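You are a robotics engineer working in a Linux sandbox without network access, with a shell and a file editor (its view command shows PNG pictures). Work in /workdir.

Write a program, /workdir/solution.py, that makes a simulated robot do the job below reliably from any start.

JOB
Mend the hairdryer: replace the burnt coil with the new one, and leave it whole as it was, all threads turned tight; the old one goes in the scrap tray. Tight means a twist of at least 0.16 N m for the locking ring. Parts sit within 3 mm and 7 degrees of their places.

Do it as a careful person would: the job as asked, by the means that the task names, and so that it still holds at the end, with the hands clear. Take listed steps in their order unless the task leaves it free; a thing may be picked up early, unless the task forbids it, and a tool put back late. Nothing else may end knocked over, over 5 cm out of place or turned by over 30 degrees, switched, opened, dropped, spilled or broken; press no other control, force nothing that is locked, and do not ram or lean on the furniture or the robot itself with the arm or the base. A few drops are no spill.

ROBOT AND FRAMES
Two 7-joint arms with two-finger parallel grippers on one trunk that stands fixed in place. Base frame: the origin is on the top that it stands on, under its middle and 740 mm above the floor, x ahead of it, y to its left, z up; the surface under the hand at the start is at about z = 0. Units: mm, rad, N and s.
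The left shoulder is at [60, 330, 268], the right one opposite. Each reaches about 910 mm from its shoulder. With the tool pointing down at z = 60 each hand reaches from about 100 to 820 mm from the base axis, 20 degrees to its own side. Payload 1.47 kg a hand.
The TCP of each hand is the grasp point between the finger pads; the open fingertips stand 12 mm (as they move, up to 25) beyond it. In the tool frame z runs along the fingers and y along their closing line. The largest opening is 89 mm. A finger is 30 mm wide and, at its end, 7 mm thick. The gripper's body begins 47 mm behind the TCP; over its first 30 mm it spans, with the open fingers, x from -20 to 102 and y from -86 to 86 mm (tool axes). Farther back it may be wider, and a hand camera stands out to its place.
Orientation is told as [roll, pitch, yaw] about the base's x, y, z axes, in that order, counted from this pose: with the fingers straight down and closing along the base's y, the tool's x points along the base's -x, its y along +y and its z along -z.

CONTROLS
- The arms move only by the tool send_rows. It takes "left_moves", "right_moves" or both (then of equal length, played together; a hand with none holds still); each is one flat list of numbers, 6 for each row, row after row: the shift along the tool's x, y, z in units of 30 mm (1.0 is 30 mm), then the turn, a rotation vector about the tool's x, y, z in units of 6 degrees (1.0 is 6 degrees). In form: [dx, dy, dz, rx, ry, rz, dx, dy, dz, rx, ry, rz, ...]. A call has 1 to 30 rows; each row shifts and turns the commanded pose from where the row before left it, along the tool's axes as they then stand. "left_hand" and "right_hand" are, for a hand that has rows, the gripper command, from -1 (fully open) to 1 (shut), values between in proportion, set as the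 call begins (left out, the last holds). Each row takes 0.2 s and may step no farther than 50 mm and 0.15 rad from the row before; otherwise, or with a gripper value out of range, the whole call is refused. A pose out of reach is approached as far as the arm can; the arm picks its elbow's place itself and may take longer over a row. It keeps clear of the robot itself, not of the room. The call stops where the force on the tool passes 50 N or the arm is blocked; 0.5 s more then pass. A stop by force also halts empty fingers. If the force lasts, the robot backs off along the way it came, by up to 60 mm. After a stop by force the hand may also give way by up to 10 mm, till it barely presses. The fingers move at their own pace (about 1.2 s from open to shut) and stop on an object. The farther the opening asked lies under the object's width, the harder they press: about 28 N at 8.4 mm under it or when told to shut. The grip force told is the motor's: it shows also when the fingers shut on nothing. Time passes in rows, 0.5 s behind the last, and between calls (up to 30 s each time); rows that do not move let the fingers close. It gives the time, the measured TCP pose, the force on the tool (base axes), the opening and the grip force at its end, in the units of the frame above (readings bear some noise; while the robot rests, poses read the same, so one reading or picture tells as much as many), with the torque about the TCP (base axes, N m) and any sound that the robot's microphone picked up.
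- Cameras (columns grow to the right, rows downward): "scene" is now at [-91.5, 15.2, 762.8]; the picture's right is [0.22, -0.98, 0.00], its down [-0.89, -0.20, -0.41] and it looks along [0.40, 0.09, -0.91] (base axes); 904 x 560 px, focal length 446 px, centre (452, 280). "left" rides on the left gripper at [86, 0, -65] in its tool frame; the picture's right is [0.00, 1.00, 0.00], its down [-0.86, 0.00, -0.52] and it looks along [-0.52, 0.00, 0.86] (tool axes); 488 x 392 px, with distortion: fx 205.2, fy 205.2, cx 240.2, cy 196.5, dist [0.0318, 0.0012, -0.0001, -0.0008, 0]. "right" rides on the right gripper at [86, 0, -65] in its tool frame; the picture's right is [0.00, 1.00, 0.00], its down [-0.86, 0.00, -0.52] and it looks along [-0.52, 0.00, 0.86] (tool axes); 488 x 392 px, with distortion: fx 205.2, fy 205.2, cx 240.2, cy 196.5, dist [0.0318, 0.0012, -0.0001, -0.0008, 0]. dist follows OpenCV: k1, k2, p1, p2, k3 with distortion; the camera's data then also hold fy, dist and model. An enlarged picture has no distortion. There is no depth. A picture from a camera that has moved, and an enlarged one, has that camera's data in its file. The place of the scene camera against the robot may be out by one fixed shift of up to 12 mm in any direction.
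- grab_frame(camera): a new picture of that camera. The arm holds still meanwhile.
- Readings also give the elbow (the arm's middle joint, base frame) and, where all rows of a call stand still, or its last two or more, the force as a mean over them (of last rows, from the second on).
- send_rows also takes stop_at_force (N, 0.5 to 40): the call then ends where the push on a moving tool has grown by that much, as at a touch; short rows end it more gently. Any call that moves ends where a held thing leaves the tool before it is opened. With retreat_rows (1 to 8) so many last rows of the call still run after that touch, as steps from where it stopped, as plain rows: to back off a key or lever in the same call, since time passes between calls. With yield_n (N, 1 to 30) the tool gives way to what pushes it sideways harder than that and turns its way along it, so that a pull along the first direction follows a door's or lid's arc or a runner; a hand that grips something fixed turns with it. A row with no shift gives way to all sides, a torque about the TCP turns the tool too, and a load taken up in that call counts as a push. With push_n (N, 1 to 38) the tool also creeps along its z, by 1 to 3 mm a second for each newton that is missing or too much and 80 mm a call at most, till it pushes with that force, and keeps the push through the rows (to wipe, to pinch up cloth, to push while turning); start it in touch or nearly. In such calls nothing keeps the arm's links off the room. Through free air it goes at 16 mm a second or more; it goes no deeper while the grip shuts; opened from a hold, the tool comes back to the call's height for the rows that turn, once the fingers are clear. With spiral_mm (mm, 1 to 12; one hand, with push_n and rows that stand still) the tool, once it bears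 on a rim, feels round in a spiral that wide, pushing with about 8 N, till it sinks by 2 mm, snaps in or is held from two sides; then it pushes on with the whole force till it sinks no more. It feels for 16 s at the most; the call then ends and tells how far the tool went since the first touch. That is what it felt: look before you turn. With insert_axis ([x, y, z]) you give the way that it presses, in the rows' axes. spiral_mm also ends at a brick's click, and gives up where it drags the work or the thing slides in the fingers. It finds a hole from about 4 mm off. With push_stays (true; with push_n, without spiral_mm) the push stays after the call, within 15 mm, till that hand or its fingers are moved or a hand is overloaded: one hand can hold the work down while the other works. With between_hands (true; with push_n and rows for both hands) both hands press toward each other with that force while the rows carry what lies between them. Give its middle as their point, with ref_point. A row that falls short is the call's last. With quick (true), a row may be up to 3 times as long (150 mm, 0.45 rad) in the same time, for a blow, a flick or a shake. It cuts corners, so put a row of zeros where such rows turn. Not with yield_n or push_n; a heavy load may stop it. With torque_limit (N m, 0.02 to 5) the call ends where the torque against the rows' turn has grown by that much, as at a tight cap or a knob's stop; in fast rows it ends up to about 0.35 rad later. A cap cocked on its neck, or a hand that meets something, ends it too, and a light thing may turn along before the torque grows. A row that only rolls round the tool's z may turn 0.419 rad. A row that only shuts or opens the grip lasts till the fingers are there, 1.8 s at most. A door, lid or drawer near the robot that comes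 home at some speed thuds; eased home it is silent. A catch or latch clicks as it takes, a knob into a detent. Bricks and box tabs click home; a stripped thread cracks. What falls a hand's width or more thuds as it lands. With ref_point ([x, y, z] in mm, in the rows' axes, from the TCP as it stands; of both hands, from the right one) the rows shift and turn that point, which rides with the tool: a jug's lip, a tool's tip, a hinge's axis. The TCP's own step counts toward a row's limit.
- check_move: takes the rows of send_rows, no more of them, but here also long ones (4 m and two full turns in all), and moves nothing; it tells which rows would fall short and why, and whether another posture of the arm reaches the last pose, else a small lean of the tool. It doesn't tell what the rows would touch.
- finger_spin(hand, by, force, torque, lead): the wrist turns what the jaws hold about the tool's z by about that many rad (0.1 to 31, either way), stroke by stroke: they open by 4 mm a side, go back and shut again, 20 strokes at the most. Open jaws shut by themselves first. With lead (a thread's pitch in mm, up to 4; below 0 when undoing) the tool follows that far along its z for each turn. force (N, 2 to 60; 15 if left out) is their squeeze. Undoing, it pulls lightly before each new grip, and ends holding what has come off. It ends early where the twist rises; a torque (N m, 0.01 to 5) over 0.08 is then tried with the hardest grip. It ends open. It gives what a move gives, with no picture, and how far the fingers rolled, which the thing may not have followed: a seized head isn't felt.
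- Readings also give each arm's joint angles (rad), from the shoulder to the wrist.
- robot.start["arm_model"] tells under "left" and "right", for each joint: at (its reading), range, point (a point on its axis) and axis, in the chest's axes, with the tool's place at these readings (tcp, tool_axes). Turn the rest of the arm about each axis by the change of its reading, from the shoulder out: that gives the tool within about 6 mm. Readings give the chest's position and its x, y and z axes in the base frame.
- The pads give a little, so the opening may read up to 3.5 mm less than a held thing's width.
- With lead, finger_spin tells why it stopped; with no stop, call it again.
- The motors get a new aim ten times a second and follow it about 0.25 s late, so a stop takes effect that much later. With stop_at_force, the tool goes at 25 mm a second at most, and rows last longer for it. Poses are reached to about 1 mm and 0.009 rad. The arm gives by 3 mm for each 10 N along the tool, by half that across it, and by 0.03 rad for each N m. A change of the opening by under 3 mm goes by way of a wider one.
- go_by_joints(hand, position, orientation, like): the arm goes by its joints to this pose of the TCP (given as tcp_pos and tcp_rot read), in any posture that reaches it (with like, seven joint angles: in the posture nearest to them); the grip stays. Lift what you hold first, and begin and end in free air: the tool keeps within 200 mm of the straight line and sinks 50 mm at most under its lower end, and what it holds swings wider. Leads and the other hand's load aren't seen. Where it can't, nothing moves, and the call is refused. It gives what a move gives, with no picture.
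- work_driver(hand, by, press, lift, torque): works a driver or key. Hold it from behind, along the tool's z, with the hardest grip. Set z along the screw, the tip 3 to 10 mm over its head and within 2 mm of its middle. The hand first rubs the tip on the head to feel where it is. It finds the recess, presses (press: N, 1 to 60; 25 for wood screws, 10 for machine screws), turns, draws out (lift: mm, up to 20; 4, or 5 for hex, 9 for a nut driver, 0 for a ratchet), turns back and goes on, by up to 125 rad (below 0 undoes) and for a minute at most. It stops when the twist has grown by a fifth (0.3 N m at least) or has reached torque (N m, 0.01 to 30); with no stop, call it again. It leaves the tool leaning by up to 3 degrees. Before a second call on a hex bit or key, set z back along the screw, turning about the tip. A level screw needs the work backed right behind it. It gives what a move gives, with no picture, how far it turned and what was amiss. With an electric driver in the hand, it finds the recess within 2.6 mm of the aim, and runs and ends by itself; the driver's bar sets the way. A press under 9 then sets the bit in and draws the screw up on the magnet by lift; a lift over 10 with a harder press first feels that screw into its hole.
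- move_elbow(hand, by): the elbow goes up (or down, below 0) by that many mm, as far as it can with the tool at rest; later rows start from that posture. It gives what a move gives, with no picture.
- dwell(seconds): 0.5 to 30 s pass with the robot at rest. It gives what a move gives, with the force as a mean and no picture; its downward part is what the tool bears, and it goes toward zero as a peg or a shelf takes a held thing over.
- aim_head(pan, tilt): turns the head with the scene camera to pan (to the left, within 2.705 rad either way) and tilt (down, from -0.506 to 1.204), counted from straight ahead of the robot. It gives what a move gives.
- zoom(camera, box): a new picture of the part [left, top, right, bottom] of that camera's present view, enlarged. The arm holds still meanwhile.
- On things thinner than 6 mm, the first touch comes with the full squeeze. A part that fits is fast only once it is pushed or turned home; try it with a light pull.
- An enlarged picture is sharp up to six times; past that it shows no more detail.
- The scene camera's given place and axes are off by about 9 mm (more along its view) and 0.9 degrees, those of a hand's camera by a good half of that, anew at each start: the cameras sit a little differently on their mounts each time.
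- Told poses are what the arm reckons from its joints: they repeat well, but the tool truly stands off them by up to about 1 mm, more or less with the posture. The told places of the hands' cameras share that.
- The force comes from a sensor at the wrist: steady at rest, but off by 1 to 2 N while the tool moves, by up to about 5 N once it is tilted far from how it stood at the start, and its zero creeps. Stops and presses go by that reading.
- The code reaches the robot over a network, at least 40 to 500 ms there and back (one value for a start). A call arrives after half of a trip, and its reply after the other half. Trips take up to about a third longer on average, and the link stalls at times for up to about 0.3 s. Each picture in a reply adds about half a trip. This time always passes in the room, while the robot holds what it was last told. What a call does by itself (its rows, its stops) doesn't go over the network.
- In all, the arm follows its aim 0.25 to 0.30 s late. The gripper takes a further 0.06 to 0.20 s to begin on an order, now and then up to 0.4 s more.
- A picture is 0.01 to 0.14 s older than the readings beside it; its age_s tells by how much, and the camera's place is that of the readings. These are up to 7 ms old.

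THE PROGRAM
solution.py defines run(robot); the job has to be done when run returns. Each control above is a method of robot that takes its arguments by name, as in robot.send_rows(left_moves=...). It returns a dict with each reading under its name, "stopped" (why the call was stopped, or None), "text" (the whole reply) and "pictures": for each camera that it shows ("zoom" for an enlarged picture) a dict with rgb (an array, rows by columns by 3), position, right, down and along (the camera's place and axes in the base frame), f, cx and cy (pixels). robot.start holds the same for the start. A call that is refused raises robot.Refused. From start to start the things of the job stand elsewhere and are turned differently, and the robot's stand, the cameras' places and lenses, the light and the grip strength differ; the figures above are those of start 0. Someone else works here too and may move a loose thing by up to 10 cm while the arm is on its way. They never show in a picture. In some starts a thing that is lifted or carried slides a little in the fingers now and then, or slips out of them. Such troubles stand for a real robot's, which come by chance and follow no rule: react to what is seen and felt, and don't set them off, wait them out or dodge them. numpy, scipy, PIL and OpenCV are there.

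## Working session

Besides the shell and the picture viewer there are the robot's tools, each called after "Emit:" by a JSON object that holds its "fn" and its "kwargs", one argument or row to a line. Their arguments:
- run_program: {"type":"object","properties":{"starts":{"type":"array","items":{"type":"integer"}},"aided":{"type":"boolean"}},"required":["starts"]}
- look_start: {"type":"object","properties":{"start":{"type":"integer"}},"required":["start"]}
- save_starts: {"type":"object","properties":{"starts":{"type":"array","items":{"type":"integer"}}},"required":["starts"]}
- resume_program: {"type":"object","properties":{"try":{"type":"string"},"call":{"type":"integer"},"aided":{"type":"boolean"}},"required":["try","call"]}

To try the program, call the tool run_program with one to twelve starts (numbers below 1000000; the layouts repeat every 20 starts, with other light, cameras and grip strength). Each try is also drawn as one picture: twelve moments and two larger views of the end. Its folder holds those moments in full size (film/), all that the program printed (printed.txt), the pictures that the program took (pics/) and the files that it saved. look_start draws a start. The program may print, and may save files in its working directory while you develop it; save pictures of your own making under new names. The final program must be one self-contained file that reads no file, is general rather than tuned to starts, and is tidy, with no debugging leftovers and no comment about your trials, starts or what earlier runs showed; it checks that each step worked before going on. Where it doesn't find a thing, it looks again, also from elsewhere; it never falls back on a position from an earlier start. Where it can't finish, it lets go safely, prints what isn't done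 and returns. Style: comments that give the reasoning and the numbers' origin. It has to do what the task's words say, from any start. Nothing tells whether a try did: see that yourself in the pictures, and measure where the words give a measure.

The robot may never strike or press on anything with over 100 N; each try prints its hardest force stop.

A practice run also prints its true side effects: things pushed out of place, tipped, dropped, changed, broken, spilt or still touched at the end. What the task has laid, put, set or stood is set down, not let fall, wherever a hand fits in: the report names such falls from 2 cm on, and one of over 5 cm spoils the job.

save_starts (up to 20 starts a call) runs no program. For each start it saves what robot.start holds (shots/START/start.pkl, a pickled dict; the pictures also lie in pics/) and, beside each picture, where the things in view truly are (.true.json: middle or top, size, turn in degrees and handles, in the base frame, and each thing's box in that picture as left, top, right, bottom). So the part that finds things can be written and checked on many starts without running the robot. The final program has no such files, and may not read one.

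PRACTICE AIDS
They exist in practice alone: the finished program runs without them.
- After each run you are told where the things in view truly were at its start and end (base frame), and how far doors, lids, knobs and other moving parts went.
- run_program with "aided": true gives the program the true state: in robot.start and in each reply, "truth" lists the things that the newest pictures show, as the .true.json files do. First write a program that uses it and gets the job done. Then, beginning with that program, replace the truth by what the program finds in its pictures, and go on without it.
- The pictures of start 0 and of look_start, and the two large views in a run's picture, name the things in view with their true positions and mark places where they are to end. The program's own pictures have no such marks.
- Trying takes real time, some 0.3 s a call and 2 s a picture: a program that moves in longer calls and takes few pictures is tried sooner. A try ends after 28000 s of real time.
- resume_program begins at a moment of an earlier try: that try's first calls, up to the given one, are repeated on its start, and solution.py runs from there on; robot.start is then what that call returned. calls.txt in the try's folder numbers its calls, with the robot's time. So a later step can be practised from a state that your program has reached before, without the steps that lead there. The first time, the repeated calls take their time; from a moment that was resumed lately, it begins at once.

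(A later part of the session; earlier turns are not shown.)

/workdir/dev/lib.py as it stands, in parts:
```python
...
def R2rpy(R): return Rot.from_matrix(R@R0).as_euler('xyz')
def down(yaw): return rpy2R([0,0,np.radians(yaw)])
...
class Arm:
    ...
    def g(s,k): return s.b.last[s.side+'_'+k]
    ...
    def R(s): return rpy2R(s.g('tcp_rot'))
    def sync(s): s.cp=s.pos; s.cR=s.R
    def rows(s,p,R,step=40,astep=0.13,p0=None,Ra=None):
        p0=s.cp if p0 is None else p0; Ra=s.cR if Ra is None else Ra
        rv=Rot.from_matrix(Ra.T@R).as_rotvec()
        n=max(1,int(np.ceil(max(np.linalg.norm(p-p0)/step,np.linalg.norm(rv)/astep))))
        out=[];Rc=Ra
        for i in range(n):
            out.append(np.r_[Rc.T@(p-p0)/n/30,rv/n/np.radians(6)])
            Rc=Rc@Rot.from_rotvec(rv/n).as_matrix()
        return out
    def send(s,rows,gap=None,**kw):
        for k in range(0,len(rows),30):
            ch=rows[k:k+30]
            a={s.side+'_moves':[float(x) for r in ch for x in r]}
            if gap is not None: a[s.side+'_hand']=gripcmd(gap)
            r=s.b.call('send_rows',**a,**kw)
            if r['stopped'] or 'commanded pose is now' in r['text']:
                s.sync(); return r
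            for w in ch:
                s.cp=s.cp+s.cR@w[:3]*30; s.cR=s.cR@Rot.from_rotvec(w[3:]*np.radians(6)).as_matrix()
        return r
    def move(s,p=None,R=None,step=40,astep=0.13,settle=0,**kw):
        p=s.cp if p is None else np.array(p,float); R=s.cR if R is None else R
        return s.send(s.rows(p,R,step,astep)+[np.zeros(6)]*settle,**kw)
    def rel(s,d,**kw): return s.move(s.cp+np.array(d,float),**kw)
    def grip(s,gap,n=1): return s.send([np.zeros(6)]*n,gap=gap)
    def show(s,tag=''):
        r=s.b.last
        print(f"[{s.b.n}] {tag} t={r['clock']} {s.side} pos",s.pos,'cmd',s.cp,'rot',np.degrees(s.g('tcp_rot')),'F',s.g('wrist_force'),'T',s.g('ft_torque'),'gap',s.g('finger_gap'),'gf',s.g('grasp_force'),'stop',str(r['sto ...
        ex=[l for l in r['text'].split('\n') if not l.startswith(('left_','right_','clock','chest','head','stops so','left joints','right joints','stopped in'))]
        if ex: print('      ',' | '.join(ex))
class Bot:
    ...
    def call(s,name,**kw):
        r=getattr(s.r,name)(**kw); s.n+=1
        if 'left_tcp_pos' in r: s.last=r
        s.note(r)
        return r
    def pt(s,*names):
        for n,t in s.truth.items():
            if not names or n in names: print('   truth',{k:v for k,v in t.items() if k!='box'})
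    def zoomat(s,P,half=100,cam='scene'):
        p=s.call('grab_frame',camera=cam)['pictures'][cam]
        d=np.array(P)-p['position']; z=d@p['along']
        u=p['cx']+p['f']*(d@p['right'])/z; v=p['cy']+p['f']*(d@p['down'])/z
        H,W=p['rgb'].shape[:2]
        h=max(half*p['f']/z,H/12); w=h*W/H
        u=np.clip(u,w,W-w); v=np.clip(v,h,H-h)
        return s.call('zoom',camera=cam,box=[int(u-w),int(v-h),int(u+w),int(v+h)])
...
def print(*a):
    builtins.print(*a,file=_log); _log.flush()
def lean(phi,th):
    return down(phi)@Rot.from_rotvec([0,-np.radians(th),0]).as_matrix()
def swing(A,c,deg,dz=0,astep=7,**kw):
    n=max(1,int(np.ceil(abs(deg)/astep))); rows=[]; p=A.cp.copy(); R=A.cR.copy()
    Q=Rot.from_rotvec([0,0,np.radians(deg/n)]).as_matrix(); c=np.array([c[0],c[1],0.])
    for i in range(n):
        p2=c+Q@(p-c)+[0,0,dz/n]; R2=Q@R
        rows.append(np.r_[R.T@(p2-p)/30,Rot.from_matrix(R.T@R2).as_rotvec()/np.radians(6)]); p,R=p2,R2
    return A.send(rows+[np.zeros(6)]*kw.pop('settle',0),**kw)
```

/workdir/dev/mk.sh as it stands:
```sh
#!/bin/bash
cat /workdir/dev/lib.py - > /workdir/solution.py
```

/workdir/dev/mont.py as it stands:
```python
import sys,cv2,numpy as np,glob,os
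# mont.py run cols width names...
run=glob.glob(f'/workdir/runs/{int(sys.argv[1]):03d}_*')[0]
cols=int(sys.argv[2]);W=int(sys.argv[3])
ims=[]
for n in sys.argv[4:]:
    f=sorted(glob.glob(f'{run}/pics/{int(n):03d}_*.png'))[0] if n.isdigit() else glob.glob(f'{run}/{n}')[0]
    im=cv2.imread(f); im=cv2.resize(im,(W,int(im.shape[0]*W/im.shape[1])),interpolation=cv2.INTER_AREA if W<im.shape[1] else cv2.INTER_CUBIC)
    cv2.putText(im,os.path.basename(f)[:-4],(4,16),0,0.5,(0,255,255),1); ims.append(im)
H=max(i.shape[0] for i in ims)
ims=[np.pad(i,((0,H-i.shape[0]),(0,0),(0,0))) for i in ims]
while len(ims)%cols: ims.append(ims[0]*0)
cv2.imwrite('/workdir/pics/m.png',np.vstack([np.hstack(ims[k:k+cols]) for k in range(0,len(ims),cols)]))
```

```bash
cd /workdir; d=$(ls -d runs/* | tail -1); cat $d/log.txt; ls $d $d/pics/*.png | tr '\n' ' '
```

```text
[2]  t=5.7 left pos [389.6 490.  379.6] cmd [389.5 490.1 379.7] rot [-0.11  0.06 59.7 ] F [0.4, -0.1, -0.2] T [0.01, 0.06, 0.0] gap 88.8 gf 0.1 stop None
[-0.22, -0.368, -0.182, 1.963, -0.063, 1.541, -2.489]
[3]  t=8.4 left pos [330.7 139.6 265.3] cmd [330.69 139.56 265.17] rot [  0.23 -52.08  59.99] F [0.7, -0.7, 0.0] T [0.09, 0.07, 0.14] gap 88.8 gf 0.1 stop None
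[-0.319, -0.74, 1.225, 2.33, -0.204, 1.339, -1.307] [-100.0, 225.1, 496.0]
[6]  t=10.2 left pos [319.3 119.9 123.1] cmd [318.87 119.09 123.64] rot [  0.34 -52.2   59.87] F [0.5, -1.1, -0.3] T [0.15, 0.03, 0.13] gap 88.8 gf 0.1 stop None
[-0.611, -0.721, 1.707, 2.417, -0.096, 1.086, -1.072] [-73.1, 173.9, 483.0]
[8]  t=14.1 left pos [346.7 167.1  80.2] cmd [346.45 166.86  80.54] rot [  0.17 -51.91  59.82] F [0.7, -0.4, 0.3] T [0.02, 0.08, 0.12] gap 88.8 gf 0.1 stop None
[-0.752, -0.744, 1.791, 2.545, -0.11, 0.857, -1.068] [-56.0, 151.0, 476.0]
[12] grip t=16.8 left pos [346.4 167.4  80.1] cmd [346.45 166.86  80.54] rot [  0.29 -51.91  59.82] F [0.8, -0.3, 0.4] T [0.04, 0.1, 0.13] gap 60.8 gf 16.6 stop None
   truth {'name': 'locking ring', 'centre': [350.0, 173.0, 74.0], 'size': [62.0, 62.0, 17.0], 'yaw': -135.0, 'tilt': 0, 'foot_top_z': [65.0, 82.0]}
[15] sw t=19.1 left pos [347.3 166.6  80.3] cmd [347.57 166.34  80.54] rot [  0.29 -51.91  69.33] F [-0.6, 0.2, 0.5] T [0.1, 0.02, -0.12] gap 60.8 gf 15.7 stop None
   truth {'name': 'locking ring', 'centre': [350.0, 173.0, 74.0], 'size': [62.0, 62.0, 17.0], 'yaw': -126.0, 'tilt': 0, 'foot_top_z': [65.0, 82.0]}
[17] sw t=21.2 left pos [348.9 166.4  80.3] cmd [348.77 166.02  80.54] rot [  0.29 -52.02  79.58] F [0.0, 0.0, 0.3] T [0.06, 0.26, 0.06] gap 60.8 gf 16.0 stop None
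   truth {'name': 'locking ring', 'centre': [350.0, 173.0, 74.0], 'size': [62.0, 62.0, 17.0], 'yaw': -115.0, 'tilt': 0, 'foot_top_z': [65.0, 82.0]}
[19] sw t=23.2 left pos [349.8 166.   80.3] cmd [350.   165.91  80.54] rot [  0.69 -52.08  89.61] F [0.0, -0.5, 0.0] T [0.13, 0.09, 0.12] gap 60.8 gf 16.1 stop None
   truth {'name': 'locking ring', 'centre': [350.0, 173.0, 74.0], 'size': [62.0, 62.0, 17.0], 'yaw': -105.0, 'tilt': 0, 'foot_top_z': [65.0, 83.0]}
[21] sw t=25.3 left pos [350.9 166.2  80.3] cmd [351.23 166.02  80.54] rot [  0.63 -52.14  99.58] F [1.2, 0.1, 0.3] T [-0.03, 0.37, 0.13] gap 60.8 gf 16.0 stop None
   truth {'name': 'locking ring', 'centre': [350.0, 173.0, 74.0], 'size': [62.0, 62.0, 17.0], 'yaw': -95.0, 'tilt': 0, 'foot_top_z': [66.0, 83.0]}
   truth {'name': 'locking ring', 'centre': [350.0, 173.0, 74.0], 'size': [62.0, 62.0, 17.0], 'yaw': -95.0, 'tilt': 0, 'foot_top_z': [66.0, 83.0]}
[-1.257, -0.866, 1.983, 2.11, 0.171, 1.384, -0.911] [33.1, 90.1, 441.9]
runs/004_start1/pics/000_left.png runs/004_start1/pics/000_right.png runs/004_start1/pics/000_scene.png runs/004_start1/pics/005_scene.png runs/004_start1/pics/006_zoom.png runs/004_start1/pics/008_left.png runs/004_start1/pics/011_scene.png runs/004_start1/pics/012_zoom.png runs/004_start1/pics/013_left.png runs/004_start1/pics/015_scene.png runs/004_start1/pics/016_zoom.png runs/004_start1/pics/018_left.png runs/004_start1/pics/020_left.png runs/004_start1/pics/023_left.png runs/004_start1/pics/025_left.png runs/004_start1/pics/026_scene.png runs/004_start1/pics/027_zoom.png  runs/004_start1: calls.txt film film.png log.txt pics printed.txt solution.py 
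```

```bash
cd /workdir; python3 dev/mont.py 4 3 500 5 8 12 13 18 25
```

```text
(no output)
```

View /workdir/pics/m.png

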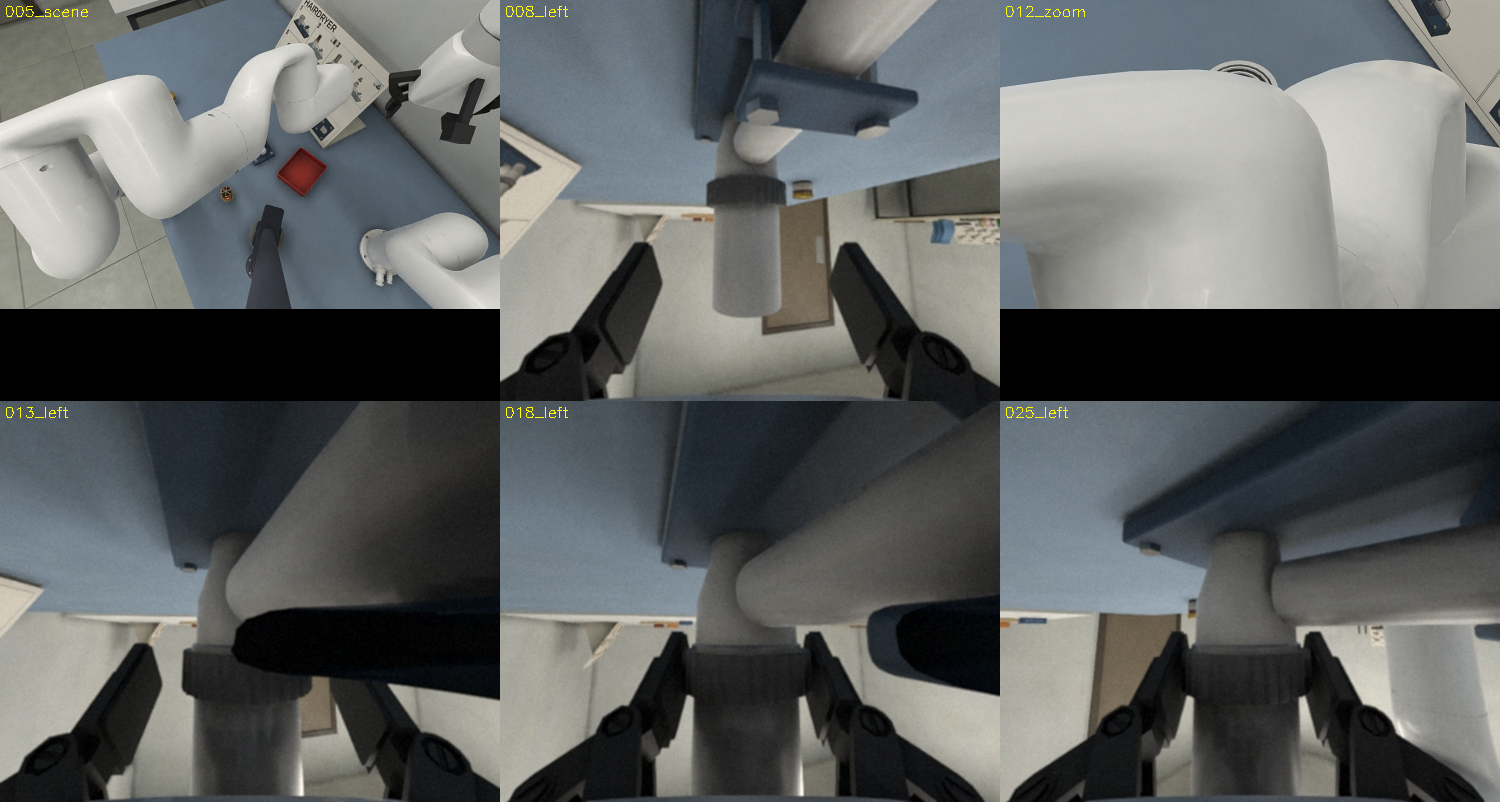

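```bash
cd /workdir; cat >> dev/lib.py <<'E'
def leanup(phi,th):
    return down(phi+180)@Rot.from_rotvec([0,np.radians(th),0]).as_matrix()
def leanup(phi,th):
    f,t=np.radians([phi,th])
    z=np.array([-np.cos(f)*np.sin(t),-np.sin(f)*np.sin(t),-np.cos(t)]); x=np.array([-np.cos(f)*np.cos(t),-np.sin(f)*np.cos(t),np.sin(t)])
    return np.c_[x,np.cross(z,x),z]
def lookpose(T,d,az,el):
    Rt=lean(az,90-31.2-el); al=Rt@np.array([-0.518,0,0.855])
    return np.array(T)-al*d-Rt@np.array([86,0,-65.]),Rt
E
dev/mk.sh <<'E'
def run(robot):
    b=Bot(robot); L,R=b.L,b.R
    c=np.array(b.truth['rear shell']['centre'])
    p,Rt=lookpose([c[0],c[1],100],260,60,30)
    R.move(p+[0,0,100],Rt);R.move(p,Rt); R.show()
    swing(L,L.cp,-330,astep=20); L.show(); print(L.g('joint angles'))
    Rt=leanup(20,52)
    P=np.array([c[0],c[1],75])-Rt[:,2]*9
    L.move(P+[0,0,160]-Rt[:,2]*60,Rt); L.show(); print(L.g('joint angles'),L.g('elbow'))
    L.move(P-Rt[:,2]*70); L.show(); print(L.g('joint angles'),L.g('elbow'))
    L.move(P,step=5,stop_at_force=4,gap=76); L.show(); print(L.g('joint angles'),L.g('elbow'))
    b.zoomat([c[0],c[1],130],half=110,cam='right')
    b.call('grab_frame',camera='left')
    for i in range(10):
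        L.grip(56); L.show('grip')
        swing(L,c,90,dz=0.6,astep=7,settle=2); L.show('sw')
        L.grip(74)
        if i==0: print(L.g('joint angles'),L.g('elbow')); b.zoomat([c[0],c[1],130],half=110,cam='right')
        b.call('grab_frame',camera='right'); b.pt('locking ring')
        swing(L,c,-90,astep=8)
    b.zoomat([c[0],c[1],80],half=45,cam='right')
E
```

```text
(no output)
```

Emit:
{"fn": "run_program", "kwargs": {
  "starts": [1],
  "aided": true
}}

```text
start 1: the program ran to its end; ended at 124 s after 63 calls; force stops 0; side effects: hk shell is still touched; hk ring is still touched; picture: runs/005_start1/film.png
truly, at the start (base frame, mm): coil middle [91.0, 150.0, 27.0], turned -108.0 degrees; rear shell middle [350.0, 173.0, 114.0], turned -135.0 degrees; locking ring middle [350.0, 173.0, 74.0], turned -135.0 degrees; scrap top [235.0, -58.0, 4.0], turned -25.0 degrees; leaflet middle [562.0, -34.0, 133.0], turned -135.0 degrees; scrap tray middle [235.0, -58.0, 15.0], turned -25.0 degrees; jam pot middle [385.0, 477.0, 18.0], turned -149.0 degrees
truly, at the end (base frame, mm): coil middle [91.0, 150.0, 27.0], turned -108.0 degrees; rear shell middle [350.0, 173.0, 114.0], turned -137.0 degrees; locking ring middle [350.0, 173.0, 79.0], turned 156.0 degrees; scrap top [235.0, -58.0, 4.0], turned -25.0 degrees; scrap tray middle [235.0, -58.0, 15.0], turned -25.0 degrees; leaflet middle [562.0, -34.0, 133.0], turned -135.0 degrees; jam pot middle [385.0, 477.0, 18.0], turned -149.0 degrees
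```

```bash
cd /workdir; d=$(ls -d runs/* | tail -1); cat $d/log.txt | cut -c1-200; ls $d/pics/ | grep png | tr '\n' ' '
```

```text
[2]  t=3.8 right pos [290.7  70.3 214.4] cmd [290.78  70.43 214.39] rot [  0.   -28.88  59.99] F [-0.9, 0.5, -0.8] T [-0.02, -0.15, -0.09] gap 88.8 gf 0.0 stop None
[3]  t=7.8 left pos [389.4 490.6 379.3] cmd [389.5 490.1 379.7] rot [-0.11  0.17 29.62] F [0.1, -0.2, -0.3] T [0.03, 0.02, 0.0] gap 88.8 gf 0.1 stop None
[-0.14, -0.372, -0.246, 1.963, -0.086, 1.545, -2.991]
[4]  t=10.8 left pos [401.2 191.8 277.8] cmd [401.09 191.6  277.48] rot [ 0.29 51.8  20.28] F [0.1, 0.0, -0.2] T [0.0, -0.01, 0.02] gap 88.8 gf 0.0 stop None
[0.106, 0.267, 0.007, 1.679, 0.396, 2.012, -2.66] [187.1, 316.2, 537.1]
[5]  t=13.0 left pos [409.4 194.6 124. ] cmd [408.5  194.29 123.64] rot [ 0.23 51.97 20.23] F [0.5, 0.0, -0.1] T [0.0, 0.02, 0.01] gap 88.8 gf 0.0 stop None
[0.101, 0.471, 0.026, 1.836, 0.361, 1.674, -2.787] [239.2, 310.8, 505.0]
[6]  t=16.7 left pos [356.2 174.7  81. ] cmd [356.66 175.43  80.54] rot [ 0.17 52.08 20.23] F [0.1, -0.1, -0.1] T [0.02, -0.03, 0.01] gap 76.0 gf 0.0 stop None
[0.134, 0.419, 0.058, 2.07, 0.4, 1.487, -2.805] [225.0, 305.0, 513.9]
[10] grip t=19.3 left pos [356.5 175.1  81.1] cmd [356.66 175.43  80.54] rot [ 0.29 52.02 20.23] F [0.4, 0.3, -0.1] T [0.0, 0.02, 0.01] gap 61.6 gf 16.6 stop None
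[11] sw t=23.0 left pos [347.4 179.6  81.9] cmd [347.57 179.66  81.14] rot [  0.29  52.08 110.52] F [0.3, -0.1, 0.6] T [-0.06, 0.01, 0.13] gap 61.6 gf 17.1 stop None
[0.061, -0.22, 0.033, 2.941, 1.655, 0.803, -2.594] [47.1, 328.9, 564.8]
   truth {'name': 'locking ring', 'centre': [350.0, 173.0, 74.0], 'size': [62.0, 62.0, 17.0], 'yaw': -45.0, 'tilt': 0, 'foot_top_z': [66.0, 83.0]}
[17] grip t=29.7 left pos [357.3 175.3  82.7] cmd [356.66 175.43  81.14] rot [-0.52 51.8  19.71] F [0.4, -1.5, 2.6] T [-0.02, 0.04, 0.11] gap 61.6 gf 16.1 stop None
[18] sw t=33.4 left pos [347.  180.   83.4] cmd [347.57 179.66  81.74] rot [ -0.4   52.2  109.89] F [0.3, -0.4, 0.8] T [0.03, 0.01, 0.1] gap 61.6 gf 16.4 stop None
   truth {'name': 'locking ring', 'centre': [350.0, 173.0, 75.0], 'size': [62.0, 62.0, 17.0], 'yaw': 45.0, 'tilt': 0, 'foot_top_z': [67.0, 84.0]}
[22] grip t=39.7 left pos [357.3 175.4  83.1] cmd [356.66 175.43  81.74] rot [-0.23 51.62 19.88] F [4.2, -3.9, -0.4] T [0.03, 0.12, 0.04] gap 61.6 gf 16.7 stop None
[23] sw t=43.4 left pos [347.1 180.5  84. ] cmd [347.57 179.66  82.34] rot [ -0.11  52.08 109.78] F [1.3, -2.6, 0.0] T [0.0, 0.04, 0.06] gap 61.6 gf 16.0 stop None
   truth {'name': 'locking ring', 'centre': [350.0, 173.0, 76.0], 'size': [62.0, 62.0, 17.0], 'yaw': 135.0, 'tilt': 0, 'foot_top_z': [67.0, 84.0]}
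[27] grip t=49.6 left pos [356.9 175.2  85.3] cmd [356.66 175.43  82.34] rot [-0.69 51.8  19.48] F [3.9, -5.3, 0.5] T [-0.17, 0.04, 0.07] gap 61.6 gf 15.8 stop None
[28] sw t=53.3 left pos [347.2 180.1  85.6] cmd [347.57 179.66  82.94] rot [ -0.8   52.48 109.49] F [2.7, -3.9, 1.9] T [0.02, 0.09, 0.0] gap 61.6 gf 16.5 stop None
   truth {'name': 'locking ring', 'centre': [350.0, 173.0, 77.0], 'size': [62.0, 62.0, 17.0], 'yaw': -135.0, 'tilt': 0, 'foot_top_z': [68.0, 85.0]}
[32] grip t=60.5 left pos [357.5 175.4  86.3] cmd [356.66 175.43  82.94] rot [-0.86 51.62 19.48] F [4.3, -7.4, 0.1] T [-0.12, -0.08, 0.07] gap 61.6 gf 16.3 stop None
[33] sw t=64.1 left pos [347.  180.7  86.7] cmd [347.57 179.66  83.54] rot [ -0.92  52.6  109.32] F [5.0, -5.9, -1.6] T [0.13, -0.17, 0.06] gap 61.6 gf 16.4 stop None
   truth {'name': 'locking ring', 'centre': [350.0, 173.0, 77.0], 'size': [62.0, 62.0, 17.0], 'yaw': -45.0, 'tilt': 0, 'foot_top_z': [69.0, 86.0]}
[37] grip t=71.8 left pos [356.6 175.2  86.6] cmd [356.66 175.43  83.54] rot [-0.92 51.39 19.54] F [5.4, -10.5, -0.3] T [0.15, -0.01, 0.11] gap 61.6 gf 16.5 stop None
[38] sw t=75.5 left pos [347.3 180.   87.2] cmd [347.57 179.66  84.14] rot [ -1.09  52.71 109.09] F [8.1, -10.1, -1.5] T [-0.04, -0.11, 0.07] gap 61.6 gf 16.4 stop None
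   truth {'name': 'locking ring', 'centre': [350.0, 173.0, 78.0], 'size': [62.0, 62.0, 17.0], 'yaw': 43.0, 'tilt': 0, 'foot_top_z': [70.0, 87.0]}
[42] grip t=82.3 left pos [355.1 174.7  88.5] cmd [356.66 175.43  84.14] rot [-1.32 51.39 18.91] F [4.1, -12.2, 2.6] T [-0.16, 0.13, 0.15] gap 60.5 gf 13.7 stop None
[43] sw t=86.0 left pos [347.6 179.2  88.7] cmd [347.57 179.66  84.74] rot [ -1.49  53.23 108.52] F [10.4, -13.8, -1.9] T [-0.13, -0.12, 0.06] gap 60.5 gf 13.5 stop None
   truth {'name': 'locking ring', 'centre': [350.0, 173.0, 79.0], 'size': [62.0, 62.0, 17.0], 'yaw': 122.0, 'tilt': 0, 'foot_top_z': [70.0, 87.0]}
[47] grip t=92.9 left pos [355.6 175.   89.8] cmd [356.66 175.43  84.74] rot [-1.72 51.28 18.68] F [7.6, -15.4, 1.5] T [-0.12, 0.08, 0.18] gap 60.5 gf 13.7 stop None
[48] sw t=96.5 left pos [347.1 180.4  90.4] cmd [347.57 179.66  85.34] rot [ -1.2   53.11 108.92] F [8.7, -11.5, 0.3] T [-0.12, -0.07, 0.07] gap 60.8 gf 13.4 stop None
   truth {'name': 'locking ring', 'centre': [350.0, 173.0, 79.0], 'size': [62.0, 62.0, 17.0], 'yaw': 167.0, 'tilt': 0, 'foot_top_z': [71.0, 88.0]}
[52] grip t=103.7 left pos [356.5 175.5  90.9] cmd [356.66 175.43  85.34] rot [-2.12 51.22 18.39] F [10.4, -17.5, 0.7] T [0.01, 0.02, 0.14] gap 61.1 gf 16.7 stop None
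[53] sw t=107.3 left pos [346.3 182.5  91.4] cmd [347.57 179.66  85.94] rot [ -1.78  53.   108.17] F [7.1, -7.6, 0.9] T [-0.02, -0.28, 0.12] gap 60.8 gf 15.2 stop None
   truth {'name': 'locking ring', 'centre': [350.0, 173.0, 80.0], 'size': [62.0, 62.0, 17.0], 'yaw': -151.0, 'tilt': 0, 'foot_top_z': [71.0, 88.0]}
[57] grip t=114.8 left pos [356.9 175.8  92.3] cmd [356.66 175.43  85.94] rot [-2.18 50.82 18.22] F [12.1, -18.8, -0.4] T [-0.31, -0.07, 0.27] gap 60.8 gf 15.9 stop None
[58] sw t=118.5 left pos [346.6 182.2  92.6] cmd [347.57 179.66  86.54] rot [ -1.89  53.11 108.06] F [12.0, -12.1, -2.1] T [-0.15, 0.0, 0.02] gap 60.8 gf 15.1 stop None
   truth {'name': 'locking ring', 'centre': [350.0, 173.0, 80.0], 'size': [62.0, 62.0, 17.0], 'yaw': -127.0, 'tilt': 0, 'foot_top_z': [71.0, 88.0]}
000_left.png 000_right.png 000_scene.png 009_right.png 010_zoom.png 011_left.png 016_right.png 018_zoom.png 019_right.png 025_right.png 032_right.png 039_right.png 046_right.png 053_right.png 060_right.png 067_right.png 074_right.png 080_right.png 082_right.png 083_zoom.png 
```

```bash
cd /workdir; python3 dev/mont.py 5 2 600 10 18 11 83
dev/mk.sh <<'E'
def run(robot):
    b=Bot(robot); L,R=b.L,b.R
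    c=np.array(b.truth['rear shell']['centre'])
    swing(L,L.cp,-330,astep=20); L.show(); print(L.g('joint angles'))
    Rt=leanup(20,52)
    P=np.array([c[0],c[1],75])-Rt[:,2]*9
    L.move(P+[0,0,160],Rt,settle=2); L.show(); print(L.g('joint angles'),L.g('elbow'))
    for i in range(3):
        r=swing(L,c,60,astep=7,settle=2); L.show('sw')
        r=swing(L,c,-60,astep=8,settle=2); L.show('sw')
    for i in range(3):
        L.grip(56)
        r=swing(L,c,60,astep=7,settle=0); L.show('sw')
        L.grip(74)
        r=swing(L,c,-60,astep=8,settle=0); L.show('sw')
    for i in range(2):
        r=swing(L,c,90,astep=7,settle=2); L.show('sw');print(L.g('joint angles'),L.g('elbow'))
        r=swing(L,c,-90,astep=8,settle=2); L.show('sw')
E
```

```text
(no output)
```

View /workdir/pics/m.png

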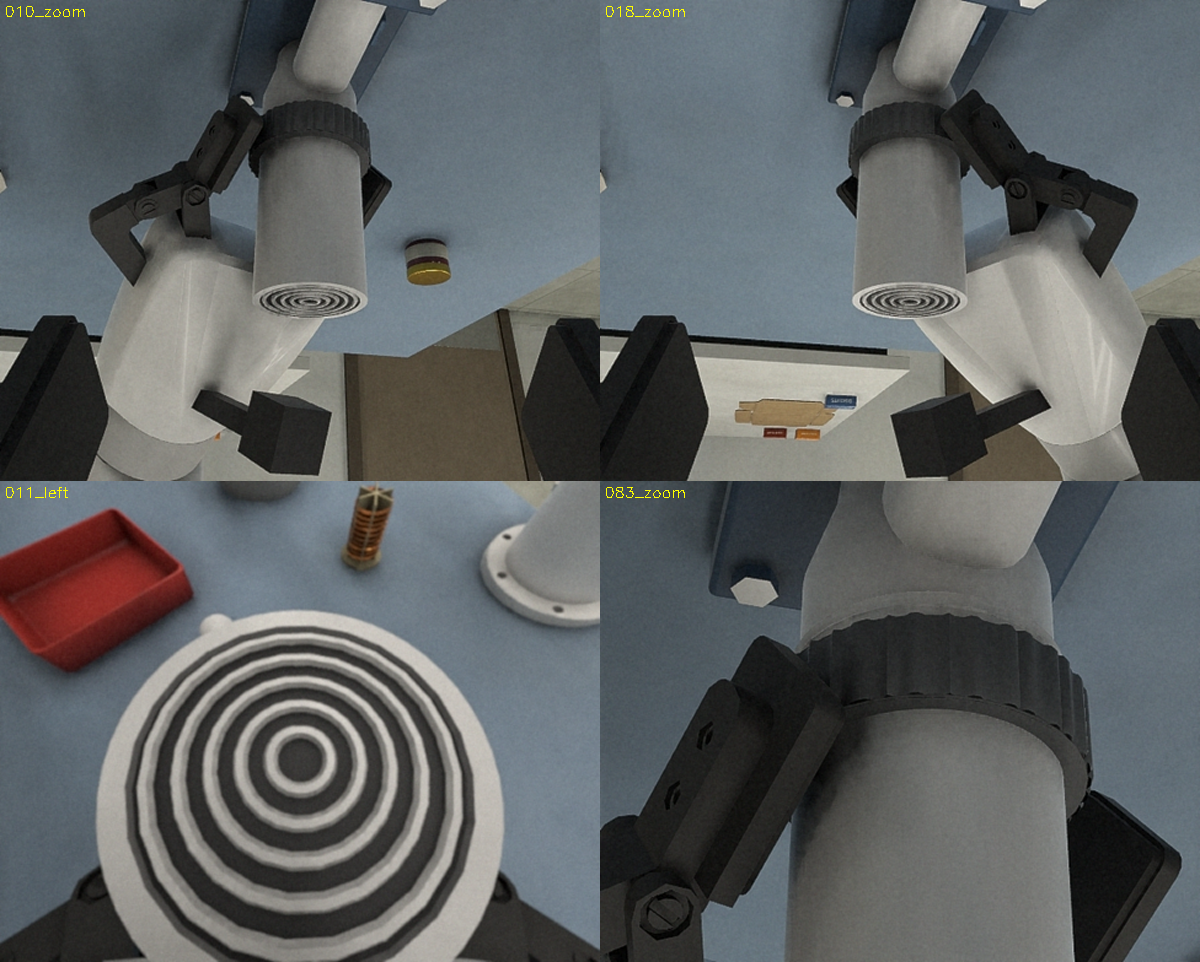

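Emit:
{"fn": "run_program", "kwargs": {
  "starts": [1],
  "aided": true
}}

```text
start 1: the program ran to its end; ended at 60 s after 24 calls; force stops 0; side effects: none; picture: runs/006_start1/film.png
truly, at the start (base frame, mm): coil middle [91.0, 150.0, 27.0], turned -108.0 degrees; rear shell middle [350.0, 173.0, 114.0], turned -135.0 degrees; locking ring middle [350.0, 173.0, 74.0], turned -135.0 degrees; scrap top [235.0, -58.0, 4.0], turned -25.0 degrees; leaflet middle [562.0, -34.0, 133.0], turned -135.0 degrees; scrap tray middle [235.0, -58.0, 15.0], turned -25.0 degrees; jam pot middle [385.0, 477.0, 18.0], turned -149.0 degrees
truly, at the end (base frame, mm): coil middle [91.0, 150.0, 27.0], turned -108.0 degrees; rear shell middle [350.0, 173.0, 114.0], turned -135.0 degrees; locking ring middle [350.0, 173.0, 74.0], turned -135.0 degrees; scrap top [235.0, -58.0, 4.0], turned -25.0 degrees; leaflet middle [562.0, -34.0, 133.0], turned -135.0 degrees; scrap tray middle [235.0, -58.0, 15.0], turned -25.0 degrees; jam pot middle [385.0, 477.0, 18.0], turned -149.0 degrees
```

```bash
cd /workdir; d=$(ls -d runs/* | tail -1); cat $d/log.txt | cut -c1-125; sed -n 14,24p runs/005_start1/calls.txt
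```

```text
[1]  t=4.0 left pos [389.6 490.  379.5] cmd [389.5 490.1 379.7] rot [-0.06  0.11 29.79] F [-0.1, -0.1, 0.3] T [0.02, 0.0, 0.0
[-0.138, -0.374, -0.244, 1.963, -0.086, 1.543, -2.985]
[2]  t=6.9 left pos [357.3 175.4 240.1] cmd [356.66 175.43 240.54] rot [ 0.23 52.2  20.  ] F [0.4, 0.5, -0.4] T [-0.05, 0.03,
[0.138, 0.166, 0.028, 1.925, 0.412, 1.868, -2.677] [159.1, 314.9, 548.0]
[3] sw t=9.7 left pos [352.1 180.4 240.1] cmd [351.23 179.98 240.54] rot [ 0.11 52.08 80.21] F [-0.3, 0.2, 0.1] T [0.0, -0.02
[4] sw t=12.4 left pos [357.7 176.4 240.5] cmd [356.66 175.43 240.54] rot [-0.11 51.91 19.88] F [0.7, -0.2, -0.2] T [0.03, 0.
[5] sw t=15.2 left pos [352.5 180.9 240.5] cmd [351.23 179.98 240.54] rot [ 0.11 51.8  79.98] F [0.1, 0.3, -0.3] T [-0.04, 0.
[6] sw t=17.9 left pos [358.1 176.4 240.6] cmd [356.66 175.43 240.54] rot [-0.4  51.8  19.71] F [0.5, 0.3, -0.1] T [-0.02, 0.
[7] sw t=20.8 left pos [353.1 181.4 240.1] cmd [351.23 179.98 240.54] rot [ 0.   51.91 79.98] F [0.1, 0.4, 0.2] T [-0.01, 0.0
[8] sw t=23.4 left pos [358.6 177.5 240.4] cmd [356.66 175.43 240.54] rot [-0.23 51.91 19.82] F [0.2, 0.4, -0.2] T [-0.04, -0
[10] sw t=27.3 left pos [353.9 182.3 240.4] cmd [351.23 179.98 240.54] rot [-0.11 51.91 79.81] F [0.0, 0.5, 0.0] T [-0.04, 0.
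[12] sw t=30.9 left pos [359.4 178.2 240.6] cmd [356.66 175.43 240.54] rot [-0.11 51.91 19.88] F [0.3, -0.2, -0.3] T [0.03, 0
[14] sw t=34.6 left pos [354.1 182.6 239.9] cmd [351.23 179.98 240.54] rot [ 0.4  51.97 80.21] F [0.0, 0.3, 0.1] T [0.0, 0.0,
[16] sw t=38.1 left pos [360.2 178.7 240.5] cmd [356.66 175.43 240.54] rot [-0.52 52.2  19.19] F [0.6, 0.1, -0.4] T [-0.01, 0
[18] sw t=42.0 left pos [355.  183.6 240.4] cmd [351.23 179.98 240.54] rot [ 0.11 52.14 79.93] F [0.0, 0.4, 0.1] T [-0.03, 0.
[20] sw t=45.7 left pos [360.2 179.1 240.1] cmd [356.66 175.43 240.54] rot [-0.29 52.02 19.42] F [0.4, 0.2, -0.9] T [-0.04, 0
[21] sw t=49.4 left pos [350.9 184.  240.4] cmd [347.57 179.66 240.54] rot [  0.    52.2  109.72] F [0.0, 0.6, 0.5] T [0.01, 
[-0.079, -0.812, 0.054, 2.892, 1.101, 1.059, -1.847] [-116.0, 312.9, 508.1]
[22] sw t=52.8 left pos [359.8 180.9 240.3] cmd [356.66 175.43 240.54] rot [-0.69 51.8  19.31] F [0.5, 0.4, -0.5] T [-0.05, 0
[23] sw t=56.5 left pos [350.9 185.9 239.9] cmd [347.57 179.66 240.54] rot [ -0.23  52.31 109.72] F [0.2, 0.5, 0.1] T [-0.03,
[-0.075, -0.813, 0.044, 2.896, 1.1, 1.054, -1.85] [-115.9, 314.0, 507.0]
[24] sw t=60.0 left pos [360.6 182.  240.5] cmd [356.66 175.43 240.54] rot [-0.17 51.62 19.48] F [0.7, 0.3, -0.4] T [-0.04, 0
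14 24.6 s zoom
15 24.8 s grab_frame
16 28.0 s send_rows
17 29.7 s send_rows
18 33.4 s send_rows
19 34.6 s send_rows
20 34.8 s grab_frame
21 38.0 s send_rows
22 39.7 s send_rows
23 43.4 s send_rows
24 44.6 s send_rows
```

```bash
cd /workdir; dev/mk.sh <<'E'
def run(robot):
    b=Bot(robot); L,R=b.L,b.R
    L.send([np.zeros(6)]*2)
    for row in ([0.004,0,0,0,0,0],[0.014,0,0,0,0,0],[0.0014,0,0,0,0,0],[0.004,0.05,0,0,0,0],[0,0,0,0,0,0.014],[0,0,0,0,0,0.004],[0.004,0,0,0,0,0.5],[-0.0024,0.03,0,0,0,-0.5]):
        p0,c0,r0=L.pos,L.cp.copy(),np.array(L.g('tcp_rot'))
        L.send([np.array(row,float)]*28+[np.zeros(6)]*2)
        print(row,L.pos-p0,L.cp-c0,np.degrees(np.array(L.g('tcp_rot'))-r0), np.degrees(R2rpy(L.cR)),np.degrees(L.g('tcp_rot')))
E
```

```text
(no output)
```

Emit:
{"fn": "run_program", "kwargs": {
  "starts": [1],
  "aided": true
}}

```text
start 1: the program ran to its end; ended at 54 s after 9 calls; force stops 0; side effects: none; picture: runs/007_start1/film.png
truly, at the start (base frame, mm): coil middle [91.0, 150.0, 27.0], turned -108.0 degrees; rear shell middle [350.0, 173.0, 114.0], turned -135.0 degrees; locking ring middle [350.0, 173.0, 74.0], turned -135.0 degrees; scrap top [235.0, -58.0, 4.0], turned -25.0 degrees; leaflet middle [562.0, -34.0, 133.0], turned -135.0 degrees; scrap tray middle [235.0, -58.0, 15.0], turned -25.0 degrees; jam pot middle [385.0, 477.0, 18.0], turned -149.0 degrees
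truly, at the end (base frame, mm): coil middle [91.0, 150.0, 27.0], turned -108.0 degrees; rear shell middle [350.0, 173.0, 114.0], turned -135.0 degrees; locking ring middle [350.0, 173.0, 74.0], turned -135.0 degrees; scrap top [235.0, -58.0, 4.0], turned -25.0 degrees; leaflet middle [562.0, -34.0, 133.0], turned -135.0 degrees; scrap tray middle [235.0, -58.0, 15.0], turned -25.0 degrees; jam pot middle [385.0, 477.0, 18.0], turned -149.0 degrees
```

```bash
cd /workdir; d=$(ls -d runs/* | tail -1); cat $d/log.txt
```

```text
[0.004, 0, 0, 0, 0, 0] [-2.8  0.  -0.2] [-3.36  0.01  0.  ] [0. 0. 0.] [ 0.    0.   -0.11] [ 0.    0.   -0.11]
[0.014, 0, 0, 0, 0, 0] [-11.   -0.2  -0.2] [-11.76   0.02   0.  ] [0. 0. 0.] [ 0.    0.   -0.11] [ 0.    0.   -0.11]
[0.0014, 0, 0, 0, 0, 0] [0. 0. 0.] [-1.18  0.    0.  ] [0. 0. 0.] [ 0.    0.   -0.11] [ 0.    0.   -0.11]
[0.004, 0.05, 0, 0, 0, 0] [-3.3 42.1  0.2] [-3.28 42.01  0.  ] [0. 0. 0.] [ 0.    0.   -0.11] [ 0.    0.   -0.11]
[0, 0, 0, 0, 0, 0.014] [ 0.  -0.1 -0.1] [0. 0. 0.] [ 0.    0.   -2.01] [ 0.    0.   -2.47] [ 0.    0.   -2.12]
[0, 0, 0, 0, 0, 0.004] [0. 0. 0.] [0. 0. 0.] [ 0.    0.   -0.46] [ 0.    0.   -3.14] [ 0.    0.   -2.58]
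[0.004, 0, 0, 0, 0, 0.5] [-1.1  2.   0.2] [-2.22  2.12  0.  ] [  0.11   0.   -84.11] [  0.     0.   -87.14] [  0.11   0.   -86.69]
[-0.0024, 0.03, 0, 0, 0, -0.5] [17.9 14.   0.2] [17.99 14.46  0.  ] [-0.23 -0.11 83.82] [ 0.    0.   -3.14] [-0.11 -0.11 -2.86]
```

```bash
cd /workdir; dev/mk.sh <<'E'
def run(robot):
    b=Bot(robot); L,R=b.L,b.R
    def rep(tag): print(tag,'err',L.pos-L.cp,np.degrees(Rot.from_matrix(L.R@L.cR.T).as_rotvec()))
    def wig():
        L.send([np.array([0,0,-.5,0,0,0]),np.array([0,0,.5,0,0,0]),np.zeros(6),np.zeros(6)]); rep('   wig')
    wig()
    for i in range(3):
        L.send([np.array([0.0014,0,0,0,0,0])]*30); rep('0014')
    wig()
    for i in range(3):
        L.send([np.array([0.0014,0.02*(-1)**i,0,0,0,0])]*30); rep('0014+y')
    wig()
    for i in range(8):
        L.send([np.array([0.015,0,0,0,0,0])]); rep('single .015')
    wig()
    for i in range(4):
        L.send([np.array([0.1,0,0,0,0,0])]); rep('single .1')
    wig()
    for i in range(3):
        L.send([np.array([0.0234,0,0,0,0,0])]*30); rep('.0234')
    wig()
E
```

```text
(no output)
```

Emit:
{"fn": "run_program", "kwargs": {
  "starts": [1]
}}

```text
start 1: the program ran to its end; ended at 79 s after 27 calls; force stops 0; side effects: none; picture: runs/008_start1/film.png
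truly, at the start (base frame, mm): coil middle [91.0, 150.0, 27.0], turned -108.0 degrees; rear shell middle [350.0, 173.0, 114.0], turned -135.0 degrees; locking ring middle [350.0, 173.0, 74.0], turned -135.0 degrees; scrap top [235.0, -58.0, 4.0], turned -25.0 degrees; leaflet middle [562.0, -34.0, 133.0], turned -135.0 degrees; scrap tray middle [235.0, -58.0, 15.0], turned -25.0 degrees; jam pot middle [385.0, 477.0, 18.0], turned -149.0 degrees
truly, at the end (base frame, mm): coil middle [91.0, 150.0, 27.0], turned -108.0 degrees; rear shell middle [350.0, 173.0, 114.0], turned -135.0 degrees; locking ring middle [350.0, 173.0, 74.0], turned -135.0 degrees; scrap top [235.0, -58.0, 4.0], turned -25.0 degrees; leaflet middle [562.0, -34.0, 133.0], turned -135.0 degrees; scrap tray middle [235.0, -58.0, 15.0], turned -25.0 degrees; jam pot middle [385.0, 477.0, 18.0], turned -149.0 degrees
```

```bash
cd /workdir; d=$(ls -d runs/* | tail -1); cat $d/log.txt
```

```text
   wig err [0.4 0.1 0.7] [0. 0. 0.]
0014 err [1.66 0.1  0.7 ] [0. 0. 0.]
0014 err [2.92 0.09 0.7 ] [0. 0. 0.]
0014 err [4.18 0.09 0.7 ] [0. 0. 0.]
   wig err [3.88 0.09 0.  ] [0. 0. 0.]
0014+y err [ 4.6   0.09 -0.2 ] [0. 0. 0.]
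0014+y err [ 6.3  -0.11 -0.3 ] [0. 0. 0.]
0014+y err [ 7.42 -0.32 -0.4 ] [0. 0. 0.]
   wig err [ 7.62 -0.02 -0.3 ] [0. 0. 0.]
single .015 err [ 8.07 -0.12 -0.2 ] [0. 0. 0.]
single .015 err [ 7.22 -0.22 -0.1 ] [0. 0. 0.]
single .015 err [ 7.67 -0.32 -0.2 ] [0. 0. 0.]
single .015 err [ 8.12 -0.22 -0.2 ] [0. 0. 0.]
single .015 err [ 7.87 -0.52 -0.2 ] [0. 0. 0.]
single .015 err [ 8.32 -0.52 -0.2 ] [0. 0. 0.]
single .015 err [ 8.17  0.28 -0.2 ] [0. 0. 0.]
single .015 err [ 7.82  0.08 -0.3 ] [0. 0. 0.]
   wig err [ 7.82 -0.02  0.1 ] [0. 0. 0.]
single .1 err [8.12 0.27 0.  ] [0. 0. 0.]
single .1 err [7.72 0.17 0.  ] [0. 0. 0.]
single .1 err [ 7.72  0.26 -0.2 ] [-0.11  0.    0.  ]
single .1 err [ 8.22 -0.15 -0.1 ] [0. 0. 0.]
   wig err [7.92 0.25 0.  ] [0. 0. 0.]
.0234 err [ 8.08  0.31 -0.2 ] [0. 0. 0.]
.0234 err [ 8.84 -0.33 -0.5 ] [0. 0. 0.]
.0234 err [ 8.2  -0.17 -0.2 ] [0. 0. 0.]
   wig err [8.2  0.03 0.  ] [0. 0. 0.]
```

```bash
cd /workdir; python3 - <<'E'
s=open('dev/lib.py').read()
a=s.index("    def rows(s,p,R"); b=s.index("    def send(s,rows")
s=s[:a]+'''    def through(s,poses):
        p,R=s.cp.copy(),s.cR.copy(); out=[]
        for q,Q in poses:
            w=np.r_[R.T@(q-p)/30,Rot.from_matrix(R.T@Q).as_rotvec()/np.radians(6)]
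            w[np.abs(w)<0.003]=0
            out.append(w); p=p+R@w[:3]*30; R=R@Rot.from_rotvec(w[3:]*np.radians(6)).as_matrix()
        return out
    def rows(s,p,R,step=40,astep=0.13):
        rv=Rot.from_matrix(s.cR.T@R).as_rotvec()
        n=max(1,int(np.ceil(max(np.linalg.norm(p-s.cp)/step,np.linalg.norm(rv)/astep))))
        return s.through([(s.cp+(p-s.cp)*i/n,s.cR@Rot.from_rotvec(rv*i/n).as_matrix()) for i in range(1,n+1)])
'''+s[b:]
a=s.index("def swing("); b=s.index("def leanup")
s=s[:a]+'''def swing(A,c,deg,dz=0,astep=7,**kw):
    n=max(1,int(np.ceil(abs(deg)/astep))); c=np.array([c[0],c[1],0.]); ps=[]
    for i in range(1,n+1):
        Q=Rot.from_rotvec([0,0,np.radians(deg*i/n)]).as_matrix()
        ps.append((c+Q@(A.cp-c)+[0,0,dz*i/n],Q@A.cR))
    return A.send(A.through(ps)+[np.zeros(6)]*kw.pop('settle',0),**kw)
'''+s[b:]
s=s.replace("""print(f"[{s.b.n}] {tag} t={r['clock']} {s.side} pos",s.pos,'cmd',s.cp,'rot',np.degrees(s.g('tcp_rot')),""","""print(f"[{s.b.n}] {tag} t={r['clock']} {s.side[0]}",s.pos,'e',s.pos-s.cp,'rot',np.degrees(s.g('tcp_rot')).round(1),""")
s=s.replace("print('   truth',{k:v for k,v in t.items() if k!='box'})","print('   truth',n,*[v for k,v in t.items() if k not in('box','name')])")
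open('dev/lib.py','w').write(s)
E
dev/mk.sh <<'E'
def run(robot):
    b=Bot(robot); L,R=b.L,b.R
    c=np.array(b.truth['rear shell']['centre'])
    p,Rt=lookpose([c[0],c[1],100],300,60,30)
    R.move(p+[0,0,100],Rt);R.move(p,Rt)
    swing(L,L.cp,-330,astep=20)
    Rt=leanup(20,52)
    P=np.array([c[0],c[1],75])-Rt[:,2]*9
    L.move(P+[0,0,160]-Rt[:,2]*60,Rt)
    L.move(P-Rt[:,2]*70)
    L.move(P,step=10,gap=76); L.show()
    for i in range(9):
        L.grip(56)
        swing(L,c,90,dz=0.75,astep=7,settle=2); L.show('sw')
        if i>=6:
            L.rel([0,0,2.5],settle=3); L.show('pull'); b.call('grab_frame',camera='right'); b.pt('locking ring','rear shell'); L.rel([0,0,-2.5])
        L.grip(74)
        b.call('grab_frame',camera='right'); b.pt('locking ring')
        swing(L,c,-90,astep=8)
    L.grip(89)
    L.move(L.cp-L.cR[:,2]*70); L.rel([0,0,120]); L.move([c[0],c[1],230],down(45)); L.show()
    b.zoomat([c[0],c[1],80],half=45,cam='right')
    L.move([c[0],c[1],140],settle=2); L.show()
    L.grip(44); L.show('shell')
    for i in range(4):
        L.rel([0,0,3],settle=2,stop_at_force=20); L.show('up')
    b.zoomat([c[0],c[1],80],half=45,cam='right'); b.pt('locking ring','rear shell')
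    L.rel([0,0,100],step=8,stop_at_force=15); L.show('up')
    b.zoomat([c[0],c[1],120],half=90,cam='right'); b.pt()
E
```

```text
(no output)
```

Emit:
{"fn": "run_program", "kwargs": {
  "starts": [1],
  "aided": true
}}

```text
start 1: the program ran to its end; ended at 134 s after 77 calls; force stops 0; side effects: hk shell is still touched; picture: runs/009_start1/film.png
truly, at the start (base frame, mm): coil middle [91.0, 150.0, 27.0], turned -108.0 degrees; rear shell middle [350.0, 173.0, 114.0], turned -135.0 degrees; locking ring middle [350.0, 173.0, 74.0], turned -135.0 degrees; scrap top [235.0, -58.0, 4.0], turned -25.0 degrees; leaflet middle [562.0, -34.0, 133.0], turned -135.0 degrees; scrap tray middle [235.0, -58.0, 15.0], turned -25.0 degrees; jam pot middle [385.0, 477.0, 18.0], turned -149.0 degrees
truly, at the end (base frame, mm): coil middle [91.0, 150.0, 27.0], turned -108.0 degrees; rear shell middle [350.0, 173.0, 117.0], turned -135.0 degrees; locking ring middle [350.0, 173.0, 81.0], turned -43.0 degrees; scrap top [235.0, -58.0, 4.0], turned -25.0 degrees; scrap tray middle [235.0, -58.0, 15.0], turned -25.0 degrees; leaflet middle [562.0, -34.0, 133.0], turned -135.0 degrees; jam pot middle [385.0, 477.0, 18.0], turned -149.0 degrees
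```

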